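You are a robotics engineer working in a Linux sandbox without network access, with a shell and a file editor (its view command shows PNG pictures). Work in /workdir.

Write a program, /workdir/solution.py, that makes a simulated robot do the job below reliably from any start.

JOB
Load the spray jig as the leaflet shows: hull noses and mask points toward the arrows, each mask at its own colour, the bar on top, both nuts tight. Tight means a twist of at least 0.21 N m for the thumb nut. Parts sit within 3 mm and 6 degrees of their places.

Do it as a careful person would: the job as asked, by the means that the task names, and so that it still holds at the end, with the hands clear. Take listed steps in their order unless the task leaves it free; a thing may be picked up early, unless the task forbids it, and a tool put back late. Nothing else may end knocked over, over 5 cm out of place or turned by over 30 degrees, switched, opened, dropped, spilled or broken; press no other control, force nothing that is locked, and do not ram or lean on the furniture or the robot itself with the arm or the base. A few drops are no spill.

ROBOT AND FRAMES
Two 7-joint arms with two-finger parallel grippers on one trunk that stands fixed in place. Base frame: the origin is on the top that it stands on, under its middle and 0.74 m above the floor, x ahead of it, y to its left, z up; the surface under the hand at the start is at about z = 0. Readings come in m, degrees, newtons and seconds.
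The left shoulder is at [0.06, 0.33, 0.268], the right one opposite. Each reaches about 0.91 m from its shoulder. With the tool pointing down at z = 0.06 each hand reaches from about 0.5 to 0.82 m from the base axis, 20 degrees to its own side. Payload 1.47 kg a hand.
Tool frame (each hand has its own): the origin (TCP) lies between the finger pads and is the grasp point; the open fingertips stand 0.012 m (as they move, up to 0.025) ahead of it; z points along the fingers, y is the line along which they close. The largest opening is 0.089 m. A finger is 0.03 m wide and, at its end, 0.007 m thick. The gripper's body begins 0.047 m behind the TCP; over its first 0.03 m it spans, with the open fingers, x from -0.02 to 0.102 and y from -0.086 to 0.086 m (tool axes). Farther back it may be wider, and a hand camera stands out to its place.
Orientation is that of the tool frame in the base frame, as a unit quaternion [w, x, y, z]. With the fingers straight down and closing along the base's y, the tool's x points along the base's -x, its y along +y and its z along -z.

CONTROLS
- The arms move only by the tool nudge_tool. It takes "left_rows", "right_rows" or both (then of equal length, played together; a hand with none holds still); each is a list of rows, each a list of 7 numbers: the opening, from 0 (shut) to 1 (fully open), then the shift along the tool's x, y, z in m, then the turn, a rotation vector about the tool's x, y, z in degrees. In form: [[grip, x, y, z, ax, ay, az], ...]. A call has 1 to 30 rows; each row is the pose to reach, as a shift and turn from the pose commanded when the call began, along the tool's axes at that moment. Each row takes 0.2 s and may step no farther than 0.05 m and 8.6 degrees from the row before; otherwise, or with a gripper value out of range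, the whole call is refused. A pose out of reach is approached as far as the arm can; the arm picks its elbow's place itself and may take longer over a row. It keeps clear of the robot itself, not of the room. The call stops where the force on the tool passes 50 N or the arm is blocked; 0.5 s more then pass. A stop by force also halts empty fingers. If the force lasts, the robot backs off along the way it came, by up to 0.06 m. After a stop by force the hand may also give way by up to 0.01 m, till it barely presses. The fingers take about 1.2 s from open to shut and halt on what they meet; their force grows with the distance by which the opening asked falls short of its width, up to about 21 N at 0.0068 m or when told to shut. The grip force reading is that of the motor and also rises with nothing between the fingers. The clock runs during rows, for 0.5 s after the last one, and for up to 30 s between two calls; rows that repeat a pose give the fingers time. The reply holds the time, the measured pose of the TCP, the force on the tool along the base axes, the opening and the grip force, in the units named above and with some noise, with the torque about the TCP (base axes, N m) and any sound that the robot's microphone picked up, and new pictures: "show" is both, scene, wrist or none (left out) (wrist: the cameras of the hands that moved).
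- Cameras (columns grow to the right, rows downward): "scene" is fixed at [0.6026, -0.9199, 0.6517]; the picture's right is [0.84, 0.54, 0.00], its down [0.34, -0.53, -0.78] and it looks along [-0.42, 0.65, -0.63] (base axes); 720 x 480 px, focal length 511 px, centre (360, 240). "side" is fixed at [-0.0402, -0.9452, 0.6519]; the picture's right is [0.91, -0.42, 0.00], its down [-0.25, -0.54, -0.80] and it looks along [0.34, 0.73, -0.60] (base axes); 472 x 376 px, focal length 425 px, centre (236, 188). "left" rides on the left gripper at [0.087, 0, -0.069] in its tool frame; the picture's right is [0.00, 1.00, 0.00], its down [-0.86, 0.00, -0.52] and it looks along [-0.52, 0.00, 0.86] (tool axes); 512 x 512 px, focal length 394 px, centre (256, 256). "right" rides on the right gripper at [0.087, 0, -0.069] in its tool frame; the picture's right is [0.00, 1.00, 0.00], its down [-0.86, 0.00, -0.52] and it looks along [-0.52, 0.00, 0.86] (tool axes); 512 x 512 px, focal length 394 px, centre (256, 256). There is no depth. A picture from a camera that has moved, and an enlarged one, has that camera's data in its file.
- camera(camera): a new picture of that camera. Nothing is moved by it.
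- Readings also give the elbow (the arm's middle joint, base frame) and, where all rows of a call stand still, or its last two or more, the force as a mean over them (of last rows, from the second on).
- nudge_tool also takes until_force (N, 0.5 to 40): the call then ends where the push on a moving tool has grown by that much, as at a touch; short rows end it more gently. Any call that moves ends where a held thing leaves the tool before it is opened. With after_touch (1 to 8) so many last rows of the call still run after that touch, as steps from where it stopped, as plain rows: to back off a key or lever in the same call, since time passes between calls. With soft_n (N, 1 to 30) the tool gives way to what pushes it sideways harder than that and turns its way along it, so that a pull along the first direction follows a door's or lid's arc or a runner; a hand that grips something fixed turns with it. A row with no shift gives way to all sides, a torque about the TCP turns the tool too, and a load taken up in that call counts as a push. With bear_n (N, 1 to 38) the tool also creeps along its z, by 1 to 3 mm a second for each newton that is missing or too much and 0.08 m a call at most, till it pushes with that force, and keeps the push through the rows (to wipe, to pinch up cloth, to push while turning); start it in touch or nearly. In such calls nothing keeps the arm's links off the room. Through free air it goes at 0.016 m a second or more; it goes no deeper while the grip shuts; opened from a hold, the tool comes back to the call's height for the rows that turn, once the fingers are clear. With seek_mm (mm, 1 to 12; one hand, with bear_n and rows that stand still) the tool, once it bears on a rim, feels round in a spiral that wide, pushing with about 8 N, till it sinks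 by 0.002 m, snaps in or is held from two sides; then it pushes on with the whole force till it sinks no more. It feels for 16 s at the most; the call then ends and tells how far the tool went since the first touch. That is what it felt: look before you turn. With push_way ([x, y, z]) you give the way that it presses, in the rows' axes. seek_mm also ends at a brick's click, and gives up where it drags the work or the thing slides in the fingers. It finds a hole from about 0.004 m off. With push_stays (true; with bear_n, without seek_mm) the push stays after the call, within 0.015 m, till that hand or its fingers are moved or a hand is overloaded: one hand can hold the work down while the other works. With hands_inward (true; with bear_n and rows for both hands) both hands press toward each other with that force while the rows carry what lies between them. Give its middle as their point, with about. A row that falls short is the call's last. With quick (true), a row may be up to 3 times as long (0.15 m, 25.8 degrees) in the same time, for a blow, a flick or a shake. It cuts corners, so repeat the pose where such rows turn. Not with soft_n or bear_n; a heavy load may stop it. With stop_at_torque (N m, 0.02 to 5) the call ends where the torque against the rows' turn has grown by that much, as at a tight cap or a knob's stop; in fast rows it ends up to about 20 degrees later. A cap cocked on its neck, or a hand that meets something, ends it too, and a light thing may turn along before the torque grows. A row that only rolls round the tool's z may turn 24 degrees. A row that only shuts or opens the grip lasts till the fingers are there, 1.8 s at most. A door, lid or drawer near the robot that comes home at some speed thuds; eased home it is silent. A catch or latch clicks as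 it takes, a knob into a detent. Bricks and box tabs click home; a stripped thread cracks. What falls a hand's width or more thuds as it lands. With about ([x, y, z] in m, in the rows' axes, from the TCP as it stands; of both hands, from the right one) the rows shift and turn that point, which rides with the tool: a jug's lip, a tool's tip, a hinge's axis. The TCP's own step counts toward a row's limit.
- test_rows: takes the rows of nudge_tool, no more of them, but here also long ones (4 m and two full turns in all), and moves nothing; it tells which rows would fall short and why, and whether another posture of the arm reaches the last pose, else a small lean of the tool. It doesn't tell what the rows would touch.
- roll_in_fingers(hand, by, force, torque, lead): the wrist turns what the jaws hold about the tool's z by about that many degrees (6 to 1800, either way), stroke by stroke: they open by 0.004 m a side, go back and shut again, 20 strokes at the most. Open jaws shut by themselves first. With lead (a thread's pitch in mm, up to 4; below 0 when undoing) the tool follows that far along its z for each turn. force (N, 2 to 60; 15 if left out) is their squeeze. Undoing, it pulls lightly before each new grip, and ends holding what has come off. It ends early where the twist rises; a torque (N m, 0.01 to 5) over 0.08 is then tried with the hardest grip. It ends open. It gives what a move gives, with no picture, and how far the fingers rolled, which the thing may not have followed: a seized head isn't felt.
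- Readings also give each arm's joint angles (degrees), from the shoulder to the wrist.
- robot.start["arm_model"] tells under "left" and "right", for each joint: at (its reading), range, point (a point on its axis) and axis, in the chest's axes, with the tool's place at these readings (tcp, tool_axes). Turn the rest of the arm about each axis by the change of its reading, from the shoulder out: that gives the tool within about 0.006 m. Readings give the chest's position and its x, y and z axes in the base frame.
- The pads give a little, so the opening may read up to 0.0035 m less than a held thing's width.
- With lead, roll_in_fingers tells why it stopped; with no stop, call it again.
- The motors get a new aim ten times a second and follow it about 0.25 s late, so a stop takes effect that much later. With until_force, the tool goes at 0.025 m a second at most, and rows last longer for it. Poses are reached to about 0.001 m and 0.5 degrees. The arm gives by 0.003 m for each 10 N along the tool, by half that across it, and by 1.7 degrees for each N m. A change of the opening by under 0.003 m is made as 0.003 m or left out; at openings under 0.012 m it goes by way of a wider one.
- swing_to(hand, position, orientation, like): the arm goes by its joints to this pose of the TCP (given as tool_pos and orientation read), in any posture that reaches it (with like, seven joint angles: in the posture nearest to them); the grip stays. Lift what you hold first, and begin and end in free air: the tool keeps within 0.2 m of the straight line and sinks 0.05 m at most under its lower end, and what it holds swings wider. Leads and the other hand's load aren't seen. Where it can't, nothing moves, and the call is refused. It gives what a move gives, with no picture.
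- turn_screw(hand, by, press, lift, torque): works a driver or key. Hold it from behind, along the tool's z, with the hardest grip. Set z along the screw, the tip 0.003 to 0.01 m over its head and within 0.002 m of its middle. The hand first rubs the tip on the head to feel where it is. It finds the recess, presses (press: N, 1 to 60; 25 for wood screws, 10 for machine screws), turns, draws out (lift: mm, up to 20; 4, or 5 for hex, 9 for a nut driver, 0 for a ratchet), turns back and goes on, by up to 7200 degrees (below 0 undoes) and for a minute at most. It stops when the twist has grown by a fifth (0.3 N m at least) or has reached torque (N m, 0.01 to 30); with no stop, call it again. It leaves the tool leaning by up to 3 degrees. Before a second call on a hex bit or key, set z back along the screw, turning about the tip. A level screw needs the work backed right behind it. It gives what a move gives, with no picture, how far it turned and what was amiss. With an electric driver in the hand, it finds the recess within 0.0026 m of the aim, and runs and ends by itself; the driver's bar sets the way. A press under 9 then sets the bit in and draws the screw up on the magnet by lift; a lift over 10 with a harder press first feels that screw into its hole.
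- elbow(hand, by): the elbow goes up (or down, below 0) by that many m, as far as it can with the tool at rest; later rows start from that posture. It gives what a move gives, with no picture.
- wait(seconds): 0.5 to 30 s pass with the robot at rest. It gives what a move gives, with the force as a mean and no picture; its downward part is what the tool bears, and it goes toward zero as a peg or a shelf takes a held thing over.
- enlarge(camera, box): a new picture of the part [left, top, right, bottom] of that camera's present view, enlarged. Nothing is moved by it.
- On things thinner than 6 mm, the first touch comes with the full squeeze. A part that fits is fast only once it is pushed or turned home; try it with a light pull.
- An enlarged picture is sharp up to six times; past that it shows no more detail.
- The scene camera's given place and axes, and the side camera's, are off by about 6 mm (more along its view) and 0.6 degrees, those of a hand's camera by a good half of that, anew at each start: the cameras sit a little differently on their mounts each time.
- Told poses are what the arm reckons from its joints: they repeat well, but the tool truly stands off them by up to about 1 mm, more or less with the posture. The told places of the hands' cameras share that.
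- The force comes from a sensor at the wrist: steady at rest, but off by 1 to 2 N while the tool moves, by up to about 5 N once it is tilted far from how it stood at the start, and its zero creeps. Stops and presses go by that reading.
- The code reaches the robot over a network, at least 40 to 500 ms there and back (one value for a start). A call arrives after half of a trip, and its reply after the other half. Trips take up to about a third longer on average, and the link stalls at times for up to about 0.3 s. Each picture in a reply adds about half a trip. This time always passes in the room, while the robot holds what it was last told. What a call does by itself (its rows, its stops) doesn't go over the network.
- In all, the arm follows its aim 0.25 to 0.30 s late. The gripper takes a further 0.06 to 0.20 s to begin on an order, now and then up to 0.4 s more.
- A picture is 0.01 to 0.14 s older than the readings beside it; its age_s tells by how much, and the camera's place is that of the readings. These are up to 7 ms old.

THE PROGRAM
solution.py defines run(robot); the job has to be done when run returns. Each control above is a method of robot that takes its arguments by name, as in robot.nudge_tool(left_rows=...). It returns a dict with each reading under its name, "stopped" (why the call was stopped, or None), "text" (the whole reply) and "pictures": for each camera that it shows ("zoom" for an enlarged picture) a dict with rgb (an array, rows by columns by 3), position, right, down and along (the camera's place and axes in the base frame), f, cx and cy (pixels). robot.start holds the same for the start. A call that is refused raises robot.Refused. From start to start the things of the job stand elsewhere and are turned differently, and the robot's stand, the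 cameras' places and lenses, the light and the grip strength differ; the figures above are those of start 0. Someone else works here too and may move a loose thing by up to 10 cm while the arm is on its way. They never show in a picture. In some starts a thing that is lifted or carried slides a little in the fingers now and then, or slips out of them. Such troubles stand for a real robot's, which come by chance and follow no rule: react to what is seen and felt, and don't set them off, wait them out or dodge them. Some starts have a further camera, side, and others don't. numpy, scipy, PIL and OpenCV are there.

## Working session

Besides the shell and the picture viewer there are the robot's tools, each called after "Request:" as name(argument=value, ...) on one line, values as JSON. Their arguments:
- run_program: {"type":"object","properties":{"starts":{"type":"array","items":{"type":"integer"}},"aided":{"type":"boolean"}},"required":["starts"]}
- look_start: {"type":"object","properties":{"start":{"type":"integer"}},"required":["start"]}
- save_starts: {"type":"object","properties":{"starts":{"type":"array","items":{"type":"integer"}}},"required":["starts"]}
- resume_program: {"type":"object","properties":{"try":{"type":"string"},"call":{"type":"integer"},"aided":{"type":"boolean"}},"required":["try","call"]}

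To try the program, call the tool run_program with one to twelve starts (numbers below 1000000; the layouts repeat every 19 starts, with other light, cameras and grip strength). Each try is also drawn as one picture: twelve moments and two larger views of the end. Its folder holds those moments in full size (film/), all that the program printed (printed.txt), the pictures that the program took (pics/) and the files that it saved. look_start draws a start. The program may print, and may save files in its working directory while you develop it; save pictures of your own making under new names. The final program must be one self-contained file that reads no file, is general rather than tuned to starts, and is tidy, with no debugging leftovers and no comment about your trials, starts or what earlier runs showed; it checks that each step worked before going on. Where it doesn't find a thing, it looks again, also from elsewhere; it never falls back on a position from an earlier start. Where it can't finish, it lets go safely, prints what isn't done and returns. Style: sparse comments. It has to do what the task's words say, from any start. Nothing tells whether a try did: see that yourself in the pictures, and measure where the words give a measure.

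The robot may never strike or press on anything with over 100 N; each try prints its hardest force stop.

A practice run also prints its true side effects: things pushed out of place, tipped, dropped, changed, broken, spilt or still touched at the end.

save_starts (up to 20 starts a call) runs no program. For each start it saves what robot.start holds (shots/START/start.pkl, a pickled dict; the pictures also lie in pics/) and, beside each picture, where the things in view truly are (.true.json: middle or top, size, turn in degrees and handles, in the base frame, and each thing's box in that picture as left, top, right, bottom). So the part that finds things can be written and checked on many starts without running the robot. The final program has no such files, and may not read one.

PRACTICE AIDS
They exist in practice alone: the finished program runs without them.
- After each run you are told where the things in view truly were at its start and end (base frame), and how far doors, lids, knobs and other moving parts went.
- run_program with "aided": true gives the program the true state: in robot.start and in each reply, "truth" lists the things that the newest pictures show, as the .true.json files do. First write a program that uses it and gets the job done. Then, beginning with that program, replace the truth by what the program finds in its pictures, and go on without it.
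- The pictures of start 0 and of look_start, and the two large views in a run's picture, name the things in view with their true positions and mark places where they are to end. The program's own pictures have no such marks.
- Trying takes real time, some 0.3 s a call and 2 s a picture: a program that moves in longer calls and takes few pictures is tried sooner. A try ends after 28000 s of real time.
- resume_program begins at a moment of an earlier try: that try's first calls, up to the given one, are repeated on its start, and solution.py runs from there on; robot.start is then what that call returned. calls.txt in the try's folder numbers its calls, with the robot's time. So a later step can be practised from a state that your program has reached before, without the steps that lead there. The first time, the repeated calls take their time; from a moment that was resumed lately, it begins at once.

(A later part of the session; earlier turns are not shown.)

Request:
run_program(starts=[224,225,226,227,228,229,230,231,232,233,234,235])

```text
start 224: the program ran to its end; ended at 1215 s after 509 calls; force stops 0; side effects: none; picture: runs/069_start224/film.png
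truly, at the start (base frame, m): spray jig middle [0.262, 0.13, 0.041], turned -90.0 degrees; plain sand casting middle [0.207, 0.358, 0.011], turned 102.0 degrees; green spray mask middle [0.251, -0.334, 0.015], turned 144.0 degrees; plain sand casting middle [0.259, 0.457, 0.011], turned -61.0 degrees; brown spray mask middle [0.439, -0.177, 0.015], turned -13.0 degrees; plain sand casting middle [0.213, 0.589, 0.011], turned 61.0 degrees; white spray mask middle [0.077, -0.195, 0.015], turned 109.0 degrees; clamp bar middle [0.392, 0.136, 0.006], turned -84.0 degrees; thumb nut middle [0.364, 0.383, 0.008], turned 68.0 degrees; thumb nut middle [0.412, -0.074, 0.008], turned -103.0 degrees; green paint jar middle [0.606, -0.19, 0.036], turned -102.0 degrees; spray jig leaflet middle [0.55, 0.214, 0.133], turned -86.0 degrees; brown paint jar middle [0.618, -0.265, 0.036], turned -88.0 degrees; white paint jar middle [0.606, -0.34, 0.036], turned -74.0 degrees
truly, at the end (base frame, m): spray jig middle [0.262, 0.13, 0.041], turned -90.0 degrees; plain sand casting middle [0.272, 0.13, 0.025], turned -90.0 degrees; green spray mask middle [0.267, 0.22, 0.042], turned -90.0 degrees; plain sand casting middle [0.271, 0.22, 0.025], turned -90.0 degrees; brown spray mask middle [0.268, 0.131, 0.042], turned -90.0 degrees; plain sand casting middle [0.271, 0.04, 0.025], turned -90.0 degrees; white spray mask middle [0.267, 0.04, 0.042], turned -90.0 degrees; clamp bar middle [0.268, 0.13, 0.063], turned -90.0 degrees; thumb nut middle [0.267, -0.018, 0.076], turned -32.0 degrees; thumb nut middle [0.267, 0.278, 0.076], turned -118.0 degrees
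load: stopped in row 4 (left hand): the held thing left the tool; the commanded pose is now the measured one
load: stopped in row 6 (right hand): the held thing left the tool; the commanded pose is now the measured one
load: the bar on its edge lies otherwise than planned for
load: the bar had to be turned over
The jig is loaded and both nuts are tight.

start 225: the program ran to its end; ended at 990 s after 385 calls; force stops 0; side effects: none; picture: runs/069_start225/film.png
truly, at the start (base frame, m): spray jig middle [0.312, 0.18, 0.041], turned -90.0 degrees; plain sand casting middle [0.186, 0.42, 0.011], turned -68.0 degrees; green spray mask middle [0.439, -0.245, 0.015], turned -91.0 degrees; plain sand casting middle [0.526, 0.504, 0.011], turned 179.0 degrees; brown spray mask middle [0.187, -0.054, 0.015], turned 95.0 degrees; plain sand casting middle [0.321, 0.527, 0.011], turned 4.0 degrees; white spray mask middle [0.209, -0.15, 0.015], turned 90.0 degrees; clamp bar middle [0.438, 0.17, 0.006], turned -95.0 degrees; thumb nut middle [0.382, 0.404, 0.008], turned -167.0 degrees; thumb nut middle [0.403, -0.179, 0.008], turned -5.0 degrees; spray jig leaflet middle [0.613, 0.181, 0.133], turned -90.0 degrees; green paint jar middle [0.656, -0.14, 0.036], turned -102.0 degrees; brown paint jar middle [0.668, -0.215, 0.036], turned -88.0 degrees; white paint jar middle [0.656, -0.29, 0.036], turned -74.0 degrees
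truly, at the end (base frame, m): spray jig middle [0.312, 0.18, 0.041], turned -90.0 degrees; plain sand casting middle [0.321, 0.27, 0.025], turned -90.0 degrees; green spray mask middle [0.316, 0.27, 0.042], turned -90.0 degrees; plain sand casting middle [0.32, 0.09, 0.025], turned -90.0 degrees; brown spray mask middle [0.318, 0.18, 0.042], turned -90.0 degrees; plain sand casting middle [0.321, 0.18, 0.025], turned -90.0 degrees; white spray mask middle [0.316, 0.09, 0.042], turned -90.0 degrees; clamp bar middle [0.317, 0.18, 0.063], turned -90.0 degrees; thumb nut middle [0.316, 0.032, 0.076], turned 85.0 degrees; thumb nut middle [0.317, 0.328, 0.076], turned 71.0 degrees
The jig is loaded and both nuts are tight.

start 226: the program ran to its end; ended at 962 s after 383 calls; force stops 0; side effects: none; picture: runs/069_start226/film.png
truly, at the start (base frame, m): spray jig middle [0.262, 0.18, 0.041], turned -90.0 degrees; plain sand casting middle [0.47, 0.471, 0.011], turned 110.0 degrees; green spray mask middle [0.28, -0.273, 0.015], turned -1.0 degrees; plain sand casting middle [0.139, 0.536, 0.011], turned -25.0 degrees; brown spray mask middle [0.331, -0.047, 0.015], turned -84.0 degrees; plain sand casting middle [0.215, 0.698, 0.011], turned -132.0 degrees; white spray mask middle [0.241, -0.126, 0.015], turned 91.0 degrees; clamp bar middle [0.403, 0.202, 0.006], turned -87.0 degrees; thumb nut middle [0.26, 0.396, 0.008], turned 109.0 degrees; thumb nut middle [0.442, -0.133, 0.008], turned 169.0 degrees; spray jig leaflet middle [0.549, 0.18, 0.133], turned -86.0 degrees; green paint jar middle [0.606, -0.14, 0.036], turned -102.0 degrees; brown paint jar middle [0.618, -0.215, 0.036], turned -88.0 degrees; white paint jar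 middle [0.606, -0.29, 0.036], turned -74.0 degrees
truly, at the end (base frame, m): spray jig middle [0.262, 0.18, 0.041], turned -90.0 degrees; plain sand casting middle [0.271, 0.27, 0.025], turned -90.0 degrees; green spray mask middle [0.267, 0.27, 0.042], turned -90.0 degrees; plain sand casting middle [0.271, 0.18, 0.025], turned -90.0 degrees; brown spray mask middle [0.267, 0.179, 0.042], turned -90.0 degrees; plain sand casting middle [0.27, 0.09, 0.025], turned -90.0 degrees; white spray mask middle [0.266, 0.091, 0.042], turned -90.0 degrees; clamp bar middle [0.268, 0.181, 0.063], turned -90.0 degrees; thumb nut middle [0.267, 0.328, 0.076], turned 92.0 degrees; thumb nut middle [0.267, 0.032, 0.076], turned 153.0 degrees
The jig is loaded and both nuts are tight.

start 227: the program ran to its end; ended at 1120 s after 415 calls; force stops 0; side effects: none; picture: runs/069_start227/film.png
truly, at the start (base frame, m): spray jig middle [0.312, 0.13, 0.041], turned -90.0 degrees; plain sand casting middle [0.388, 0.364, 0.011], turned 86.0 degrees; green spray mask middle [0.301, -0.368, 0.015], turned -12.0 degrees; plain sand casting middle [0.159, 0.405, 0.011], turned -81.0 degrees; brown spray mask middle [0.339, -0.123, 0.015], turned -103.0 degrees; plain sand casting middle [0.331, 0.557, 0.011], turned -31.0 degrees; white spray mask middle [0.502, -0.235, 0.015], turned -104.0 degrees; clamp bar middle [0.437, 0.05, 0.006], turned -89.0 degrees; thumb nut middle [0.423, 0.451, 0.008], turned -122.0 degrees; thumb nut middle [0.506, -0.119, 0.008], turned 172.0 degrees; spray jig leaflet middle [0.615, 0.13, 0.133], turned -90.0 degrees; green paint jar middle [0.656, -0.19, 0.036], turned -102.0 degrees; brown paint jar middle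 [0.668, -0.265, 0.036], turned -88.0 degrees
truly, at the end (base frame, m): spray jig middle [0.312, 0.13, 0.041], turned -90.0 degrees; plain sand casting middle [0.321, 0.22, 0.025], turned -90.0 degrees; green spray mask middle [0.318, 0.22, 0.042], turned -90.0 degrees; plain sand casting middle [0.321, 0.13, 0.025], turned -90.0 degrees; brown spray mask middle [0.317, 0.129, 0.042], turned -90.0 degrees; plain sand casting middle [0.321, 0.04, 0.025], turned -90.0 degrees; white spray mask middle [0.316, 0.04, 0.042], turned -90.0 degrees; clamp bar middle [0.317, 0.131, 0.063], turned -90.0 degrees; thumb nut middle [0.317, 0.278, 0.076], turned -138.0 degrees; thumb nut middle [0.317, -0.018, 0.076], turned -110.0 degrees
load: the hull has shifted in the fingers
load: the hull has been moved
load: the hull lies otherwise than planned for
the hull stopped 4 mm above its place
The jig is loaded and both nuts are tight.

start 228: the program ran to its end; ended at 1002 s after 386 calls; force stops 0; side effects: none; picture: runs/069_start228/film.png
truly, at the start (base frame, m): spray jig middle [0.312, -0.12, 0.041], turned -90.0 degrees; plain sand casting middle [0.11, 0.092, 0.011], turned 95.0 degrees; green spray mask middle [0.187, -0.541, 0.015], turned -60.0 degrees; plain sand casting middle [0.364, 0.204, 0.011], turned -166.0 degrees; brown spray mask middle [0.252, -0.363, 0.015], turned -63.0 degrees; plain sand casting middle [0.17, 0.232, 0.011], turned -178.0 degrees; white spray mask middle [0.41, -0.533, 0.015], turned 1.0 degrees; clamp bar middle [0.448, -0.052, 0.006], turned -83.0 degrees; thumb nut middle [0.542, 0.167, 0.008], turned -79.0 degrees; thumb nut middle [0.389, -0.419, 0.008], turned 30.0 degrees; spray jig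 leaflet middle [0.607, -0.121, 0.133], turned -86.0 degrees; white paint jar middle [0.656, -0.59, 0.036], turned -74.0 degrees; green paint jar middle [0.656, -0.44, 0.036], turned -102.0 degrees; brown paint jar middle [0.668, -0.515, 0.036], turned -88.0 degrees
truly, at the end (base frame, m): spray jig middle [0.312, -0.12, 0.041], turned -90.0 degrees; plain sand casting middle [0.322, -0.03, 0.025], turned -90.0 degrees; green spray mask middle [0.318, -0.03, 0.042], turned -90.0 degrees; plain sand casting middle [0.321, -0.21, 0.025], turned -90.0 degrees; brown spray mask middle [0.318, -0.121, 0.042], turned -90.0 degrees; plain sand casting middle [0.322, -0.12, 0.025], turned -90.0 degrees; white spray mask middle [0.318, -0.21, 0.042], turned -90.0 degrees; clamp bar middle [0.317, -0.119, 0.063], turned -90.0 degrees; thumb nut middle [0.317, 0.028, 0.076], turned -90.0 degrees; thumb nut middle [0.317, -0.268, 0.076], turned 18.0 degrees
The jig is loaded and both nuts are tight.

start 229: the program ran to its end; ended at 952 s after 389 calls; force stops 0; side effects: none; picture: runs/069_start229/film.png
truly, at the start (base frame, m): spray jig middle [0.312, 0.08, 0.041], turned -90.0 degrees; plain sand casting middle [0.514, 0.414, 0.011], turned 90.0 degrees; green spray mask middle [0.242, -0.318, 0.015], turned -30.0 degrees; plain sand casting middle [0.241, 0.362, 0.011], turned -49.0 degrees; brown spray mask middle [0.257, -0.179, 0.015], turned 2.0 degrees; plain sand casting middle [0.423, 0.557, 0.011], turned 86.0 degrees; white spray mask middle [0.352, -0.253, 0.015], turned 12.0 degrees; clamp bar middle [0.446, 0.08, 0.006], turned -92.0 degrees; thumb nut middle [0.379, 0.348, 0.008], turned -71.0 degrees; thumb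 nut middle [0.373, -0.143, 0.008], turned 57.0 degrees; spray jig leaflet middle [0.615, 0.08, 0.133], turned -90.0 degrees; green paint jar middle [0.656, -0.24, 0.036], turned -102.0 degrees; brown paint jar middle [0.668, -0.315, 0.036], turned -88.0 degrees; white paint jar middle [0.656, -0.39, 0.036], turned -74.0 degrees
truly, at the end (base frame, m): spray jig middle [0.312, 0.08, 0.041], turned -90.0 degrees; plain sand casting middle [0.321, -0.01, 0.025], turned -90.0 degrees; green spray mask middle [0.317, 0.17, 0.042], turned -90.0 degrees; plain sand casting middle [0.322, 0.08, 0.025], turned -90.0 degrees; brown spray mask middle [0.317, 0.08, 0.042], turned -90.0 degrees; plain sand casting middle [0.322, 0.17, 0.025], turned -90.0 degrees; white spray mask middle [0.317, -0.01, 0.042], turned -90.0 degrees; clamp bar middle [0.318, 0.079, 0.063], turned -90.0 degrees; thumb nut middle [0.317, 0.228, 0.076], turned -85.0 degrees; thumb nut middle [0.317, -0.068, 0.076], turned 41.0 degrees
load: the hull isn't where it was
The jig is loaded and both nuts are tight.

start 230: the program ran to its end; ended at 1146 s after 441 calls; force stops 0; side effects: none; picture: runs/069_start230/film.png
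truly, at the start (base frame, m): spray jig middle [0.215, 0.16, 0.041], turned -86.0 degrees; plain sand casting middle [0.38, 0.245, 0.011], turned -175.0 degrees; green spray mask middle [0.204, -0.342, 0.015], turned 115.0 degrees; plain sand casting middle [0.377, 0.547, 0.011], turned 98.0 degrees; brown spray mask middle [0.289, -0.081, 0.015], turned -90.0 degrees; plain sand casting middle [0.249, 0.577, 0.011], turned -123.0 degrees; white spray mask middle [0.338, -0.202, 0.015], turned 86.0 degrees; clamp bar middle [0.441, 0.18, 0.006], turned -90.0 degrees; thumb nut middle [0.436, 0.392, 0.008], turned -85.0 degrees; thumb nut middle [0.504, -0.125, 0.008], turned 126.0 degrees; spray jig leaflet middle [0.588, 0.191, 0.133], turned -93.0 degrees; green paint jar middle [0.656, -0.14, 0.036], turned -102.0 degrees; brown paint jar middle [0.668, -0.215, 0.036], turned -88.0 degrees; white paint jar middle [0.656, -0.29, 0.036], turned -74.0 degrees
truly, at the end (base frame, m): spray jig middle [0.215, 0.16, 0.041], turned -86.0 degrees; plain sand casting middle [0.218, 0.251, 0.025], turned -86.0 degrees; green spray mask middle [0.213, 0.251, 0.042], turned -86.0 degrees; plain sand casting middle [0.23, 0.071, 0.025], turned -86.0 degrees; brown spray mask middle [0.221, 0.161, 0.042], turned -86.0 degrees; plain sand casting middle [0.224, 0.161, 0.025], turned -86.0 degrees; white spray mask middle [0.226, 0.071, 0.042], turned -86.0 degrees; clamp bar middle [0.22, 0.161, 0.063], turned -86.0 degrees; thumb nut middle [0.231, 0.013, 0.076], turned 176.0 degrees; thumb nut middle [0.209, 0.308, 0.076], turned 116.0 degrees
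load: the hull has been moved
load: no way to carry the hull
load: the green mask had to be put down on the way
The jig is loaded and both nuts are tight.

start 231: the program ran to its end; ended at 994 s after 382 calls; force stops 0; side effects: none; picture: runs/069_start231/film.png
truly, at the start (base frame, m): spray jig middle [0.262, 0.13, 0.041], turned -90.0 degrees; plain sand casting middle [0.261, 0.406, 0.011], turned -144.0 degrees; green spray mask middle [0.406, -0.322, 0.015], turned 51.0 degrees; plain sand casting middle [0.112, 0.479, 0.011], turned 28.0 degrees; brown spray mask middle [0.196, -0.11, 0.015], turned -82.0 degrees; plain sand casting middle [0.396, 0.508, 0.011], turned -14.0 degrees; white spray mask middle [0.308, -0.2, 0.015], turned 91.0 degrees; clamp bar middle [0.391, 0.13, 0.006], turned -90.0 degrees; thumb nut middle [0.385, 0.417, 0.008], turned 173.0 degrees; thumb nut middle [0.413, -0.083, 0.008], turned -18.0 degrees; spray jig leaflet middle [0.524, 0.189, 0.133], turned -88.0 degrees; green paint jar middle [0.606, -0.19, 0.036], turned -102.0 degrees; brown paint jar middle [0.618, -0.265, 0.036], turned -88.0 degrees; white paint jar middle [0.606, -0.34, 0.036], turned -74.0 degrees
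truly, at the end (base frame, m): spray jig middle [0.262, 0.13, 0.041], turned -90.0 degrees; plain sand casting middle [0.271, 0.221, 0.025], turned -90.0 degrees; green spray mask middle [0.267, 0.221, 0.042], turned -90.0 degrees; plain sand casting middle [0.271, 0.13, 0.025], turned -90.0 degrees; brown spray mask middle [0.267, 0.13, 0.042], turned -90.0 degrees; plain sand casting middle [0.271, 0.04, 0.025], turned -90.0 degrees; white spray mask middle [0.267, 0.04, 0.042], turned -90.0 degrees; clamp bar middle [0.267, 0.13, 0.063], turned -90.0 degrees; thumb nut middle [0.266, -0.018, 0.076], turned 67.0 degrees; thumb nut middle [0.267, 0.278, 0.076], turned 59.0 degrees
The jig is loaded and both nuts are tight.

start 232: the program ran to its end; ended at 1003 s after 484 calls; force stops 0; side effects: none; picture: runs/069_start232/film.png
truly, at the start (base frame, m): spray jig middle [0.312, 0.18, 0.041], turned -90.0 degrees; plain sand casting middle [0.302, 0.429, 0.011], turned -79.0 degrees; green spray mask middle [0.176, -0.251, 0.015], turned 41.0 degrees; plain sand casting middle [0.306, 0.515, 0.011], turned -103.0 degrees; brown spray mask middle [0.192, -0.056, 0.015], turned -82.0 degrees; plain sand casting middle [0.261, 0.667, 0.011], turned 10.0 degrees; white spray mask middle [0.331, -0.154, 0.015], turned 92.0 degrees; clamp bar middle [0.44, 0.129, 0.006], turned -92.0 degrees; thumb nut middle [0.447, 0.397, 0.008], turned -105.0 degrees; thumb nut middle [0.29, -0.051, 0.008], turned -164.0 degrees; spray jig leaflet middle [0.594, 0.166, 0.133], turned -88.0 degrees; green paint jar middle [0.656, -0.14, 0.036], turned -102.0 degrees; brown paint jar middle [0.668, -0.215, 0.036], turned -88.0 degrees; white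 paint jar middle [0.656, -0.29, 0.036], turned -74.0 degrees
truly, at the end (base frame, m): spray jig middle [0.312, 0.18, 0.041], turned -90.0 degrees; plain sand casting middle [0.321, 0.181, 0.025], turned -90.0 degrees; green spray mask middle [0.316, 0.271, 0.042], turned -90.0 degrees; plain sand casting middle [0.32, 0.27, 0.025], turned -90.0 degrees; brown spray mask middle [0.317, 0.181, 0.042], turned -90.0 degrees; plain sand casting middle [0.321, 0.091, 0.025], turned -90.0 degrees; white spray mask middle [0.317, 0.091, 0.042], turned -90.0 degrees; clamp bar middle [0.317, 0.179, 0.063], turned -90.0 degrees; thumb nut middle [0.492, 0.37, 0.01], turned -100.0 degrees; thumb nut middle [0.317, 0.032, 0.076], turned -179.0 degrees
the green mask stopped 10 mm above its place
load: stopped in row 6 (left hand): the held thing left the tool; the commanded pose is now the measured one
fasten: stopped in row 6 (left hand): the held thing left the tool; the commanded pose is now the measured one
fasten: the nut on its rim lies otherwise than planned for
fasten: there is no room for a hand at the nut on its rim
fasten: there is no room for a hand at the nut on its rim
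fasten: there is no room for a hand at the nut on its rim
fasten: the nut on its rim lies otherwise than planned for
fasten: there is no room for a hand at the nut on its rim
fasten: there is no room for a hand at the nut on its rim
fasten: there is no room for a hand at the nut on its rim
fasten: there is no room for a hand at the nut on its rim
fasten: there is no room for a hand at the nut on its rim
fasten: the nut had to be slid clear
fasten: the nut lies otherwise than planned for
fasten: the nut lies otherwise than planned for
fasten: the nut lies otherwise than planned for
fasten: the fingers didn't meet the nut
fasten: the nut had to be slid clear
fasten: the nut lies otherwise than planned for
fasten: the nut lies otherwise than planned for
fasten: the fingers didn't meet the nut
Giving up: fasten failed 20 times
Not done: nut not in place

start 233: the program ran to its end; ended at 1101 s after 454 calls; force stops 0; side effects: none; picture: runs/069_start233/film.png
truly, at the start (base frame, m): spray jig middle [0.312, -0.12, 0.041], turned -90.0 degrees; plain sand casting middle [0.116, 0.043, 0.011], turned -76.0 degrees; green spray mask middle [0.145, -0.546, 0.015], turned -64.0 degrees; plain sand casting middle [0.278, 0.237, 0.011], turned -61.0 degrees; brown spray mask middle [0.294, -0.357, 0.015], turned -86.0 degrees; plain sand casting middle [0.422, 0.313, 0.011], turned 167.0 degrees; white spray mask middle [0.295, -0.482, 0.015], turned 128.0 degrees; clamp bar middle [0.452, -0.16, 0.006], turned -91.0 degrees; thumb nut middle [0.489, 0.134, 0.008], turned -150.0 degrees; thumb nut middle [0.45, -0.395, 0.008], turned -24.0 degrees; spray jig leaflet middle [0.6, -0.145, 0.133], turned -95.0 degrees; green paint jar middle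 [0.656, -0.44, 0.036], turned -102.0 degrees
truly, at the end (base frame, m): spray jig middle [0.312, -0.12, 0.041], turned -90.0 degrees; plain sand casting middle [0.321, -0.03, 0.025], turned -90.0 degrees; green spray mask middle [0.317, -0.03, 0.042], turned -90.0 degrees; plain sand casting middle [0.322, -0.12, 0.025], turned -90.0 degrees; brown spray mask middle [0.318, -0.12, 0.042], turned -90.0 degrees; plain sand casting middle [0.321, -0.21, 0.025], turned -90.0 degrees; white spray mask middle [0.318, -0.21, 0.042], turned -90.0 degrees; clamp bar middle [0.317, -0.121, 0.063], turned -90.0 degrees; thumb nut middle [0.317, -0.268, 0.076], turned 105.0 degrees; thumb nut middle [0.317, 0.028, 0.076], turned 54.0 degrees
load: no way to carry the hull
load: the hull has been moved
load: stopped in row 6 (right hand): the held thing left the tool; the commanded pose is now the measured one
load: the hull has been moved
load: the hull lies otherwise than planned for
The jig is loaded and both nuts are tight.

start 234: the program ran to its end; ended at 1020 s after 388 calls; force stops 0; side effects: none; picture: runs/069_start234/film.png
truly, at the start (base frame, m): spray jig middle [0.312, 0.18, 0.041], turned -90.0 degrees; plain sand casting middle [0.174, 0.469, 0.011], turned 87.0 degrees; green spray mask middle [0.38, -0.284, 0.015], turned 174.0 degrees; plain sand casting middle [0.402, 0.545, 0.011], turned -142.0 degrees; brown spray mask middle [0.177, -0.068, 0.015], turned -140.0 degrees; plain sand casting middle [0.574, 0.436, 0.011], turned 124.0 degrees; white spray mask middle [0.326, -0.151, 0.015], turned 116.0 degrees; clamp bar middle [0.446, 0.149, 0.006], turned -95.0 degrees; thumb nut middle [0.392, 0.437, 0.008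], turned 179.0 degrees; thumb nut middle [0.362, -0.056, 0.008], turned -22.0 degrees; spray jig leaflet middle [0.616, 0.142, 0.133], turned -89.0 degrees; green paint jar middle [0.656, -0.14, 0.036], turned -102.0 degrees; brown paint jar middle [0.668, -0.215, 0.036], turned -88.0 degrees; white paint jar middle [0.656, -0.29, 0.036], turned -74.0 degrees
truly, at the end (base frame, m): spray jig middle [0.312, 0.18, 0.041], turned -90.0 degrees; plain sand casting middle [0.322, 0.18, 0.025], turned -90.0 degrees; green spray mask middle [0.317, 0.271, 0.042], turned -90.0 degrees; plain sand casting middle [0.32, 0.09, 0.025], turned -90.0 degrees; brown spray mask middle [0.317, 0.179, 0.042], turned -90.0 degrees; plain sand casting middle [0.322, 0.27, 0.025], turned -90.0 degrees; white spray mask middle [0.316, 0.09, 0.042], turned -90.0 degrees; clamp bar middle [0.317, 0.18, 0.063], turned -90.0 degrees; thumb nut middle [0.317, 0.032, 0.076], turned 75.0 degrees; thumb nut middle [0.317, 0.328, 0.076], turned 60.0 degrees
load: the hull lies otherwise than planned for
load: the hull lies otherwise than planned for
load: the hull lies otherwise than planned for
load: the hull lies otherwise than planned for
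The jig is loaded and both nuts are tight.

start 235: the program ran to its end; ended at 979 s after 367 calls; force stops 0; side effects: none; picture: runs/069_start235/film.png
truly, at the start (base frame, m): spray jig middle [0.312, 0.18, 0.041], turned -90.0 degrees; plain sand casting middle [0.294, 0.403, 0.011], turned -100.0 degrees; green spray mask middle [0.168, -0.206, 0.015], turned -59.0 degrees; plain sand casting middle [0.234, 0.516, 0.011], turned -153.0 degrees; brown spray mask middle [0.354, -0.053, 0.015], turned -99.0 degrees; plain sand casting middle [0.28, 0.644, 0.011], turned 71.0 degrees; white spray mask middle [0.178, -0.071, 0.015], turned 122.0 degrees; clamp bar middle [0.426, 0.173, 0.006], turned -90.0 degrees; thumb nut middle [0.402, 0.438, 0.008], turned 27.0 degrees; thumb nut middle [0.502, -0.104, 0.008], turned -64.0 degrees; green paint jar middle [0.656, -0.14, 0.036], turned -102.0 degrees; spray jig leaflet middle [0.581, 0.197, 0.133], turned -95.0 degrees; brown paint jar middle [0.668, -0.215, 0.036], turned -88.0 degrees
truly, at the end (base frame, m): spray jig middle [0.312, 0.18, 0.041], turned -90.0 degrees; plain sand casting middle [0.32, 0.18, 0.025], turned -90.0 degrees; green spray mask middle [0.317, 0.269, 0.042], turned -90.0 degrees; plain sand casting middle [0.321, 0.27, 0.025], turned -90.0 degrees; brown spray mask middle [0.317, 0.18, 0.042], turned -90.0 degrees; plain sand casting middle [0.32, 0.089, 0.025], turned -90.0 degrees; white spray mask middle [0.316, 0.089, 0.042], turned -90.0 degrees; clamp bar middle [0.317, 0.18, 0.063], turned -90.0 degrees; thumb nut middle [0.317, 0.032, 0.076], turned -78.0 degrees; thumb nut middle [0.316, 0.328, 0.076], turned -78.0 degrees
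The jig is loaded and both nuts are tight.
```

```bash
cd /workdir && ls && cmp solution.py final_v3.py && echo same && wc -l src/*.py && cat runs/069_start232/printed.txt | tail -60
```

```text
__pycache__
base.py
build.sh
caps.py
dbg.py
dev.py
devfit.py
e1.py
e2.py
e3.py
e4.py
e5.py
e6.py
e7.py
e8.py
ed.py
explore_base.py
final_v1.py
final_v2.py
final_v3.py
geo.py
kin.py
lay.py
lg.sh
lib.py
lint.py
main.py
main_mech.py
mont.py
moved.py
o0.txt
o1.txt
pics
runs
shots
solution.py
src
src_v1
src_v2
src_v3
src_v4
src_v5
src_v6
src_v7
start0
summ.py
sup.py
t1.py
t10.py
t11.py
t12.py
t13.py
t14.py
t15.py
t16.py
t17.py
t18.py
t19.py
t2.py
t20.py
t21.py
t22.py
t23.py
t24.py
t25.py
t26.py
t27.py
t28.py
t29.py
t3.py
t30.py
t31.py
t32.py
t33.py
t34.py
t35.py
t36.py
t37.py
t38.py
t39.py
t4.py
t40.py
t41.py
t42.py
t43.py
t44.py
t45.py
t46.py
t47.py
t48.py
t49.py
t5.py
t50.py
t51.py
t52.py
t53.py
t54.py
t55.py
t56.py
t6.py
t60.py
t61.py
t62.py
t63.py
t64.py
t65.py
t66.py
t67.py
t68.py
t7.py
t8.py
t9.py
t_kin.py
tight.py
v
vw.py
x1.py
x2.py
x_flip.py
x_foot.py
x_lean.py
x_probe.py
x_resume.py
x_touch.py
x_undo.py
same
  104 src/00_head.py
  279 src/10_arm.py
  271 src/20_vision.py
  319 src/25_things.py
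   51 src/28_room.py
  180 src/30_rig.py
  739 src/40_job.py
 1943 total
the green mask stopped 10 mm above its place
load: stopped in row 6 (left hand): the held thing left the tool; the commanded pose is now the measured one
fasten: stopped in row 6 (left hand): the held thing left the tool; the commanded pose is now the measured one
fasten: the nut on its rim lies otherwise than planned for
fasten: there is no room for a hand at the nut on its rim
fasten: there is no room for a hand at the nut on its rim
fasten: there is no room for a hand at the nut on its rim
fasten: the nut on its rim lies otherwise than planned for
fasten: there is no room for a hand at the nut on its rim
fasten: there is no room for a hand at the nut on its rim
fasten: there is no room for a hand at the nut on its rim
fasten: there is no room for a hand at the nut on its rim
fasten: there is no room for a hand at the nut on its rim
fasten: the nut had to be slid clear
fasten: the nut lies otherwise than planned for
fasten: the nut lies otherwise than planned for
fasten: the nut lies otherwise than planned for
fasten: the fingers didn't meet the nut
fasten: the nut had to be slid clear
fasten: the nut lies otherwise than planned for
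fasten: the nut lies otherwise than planned for
fasten: the fingers didn't meet the nut
Giving up: fasten failed 20 times
Not done: nut not in place
```

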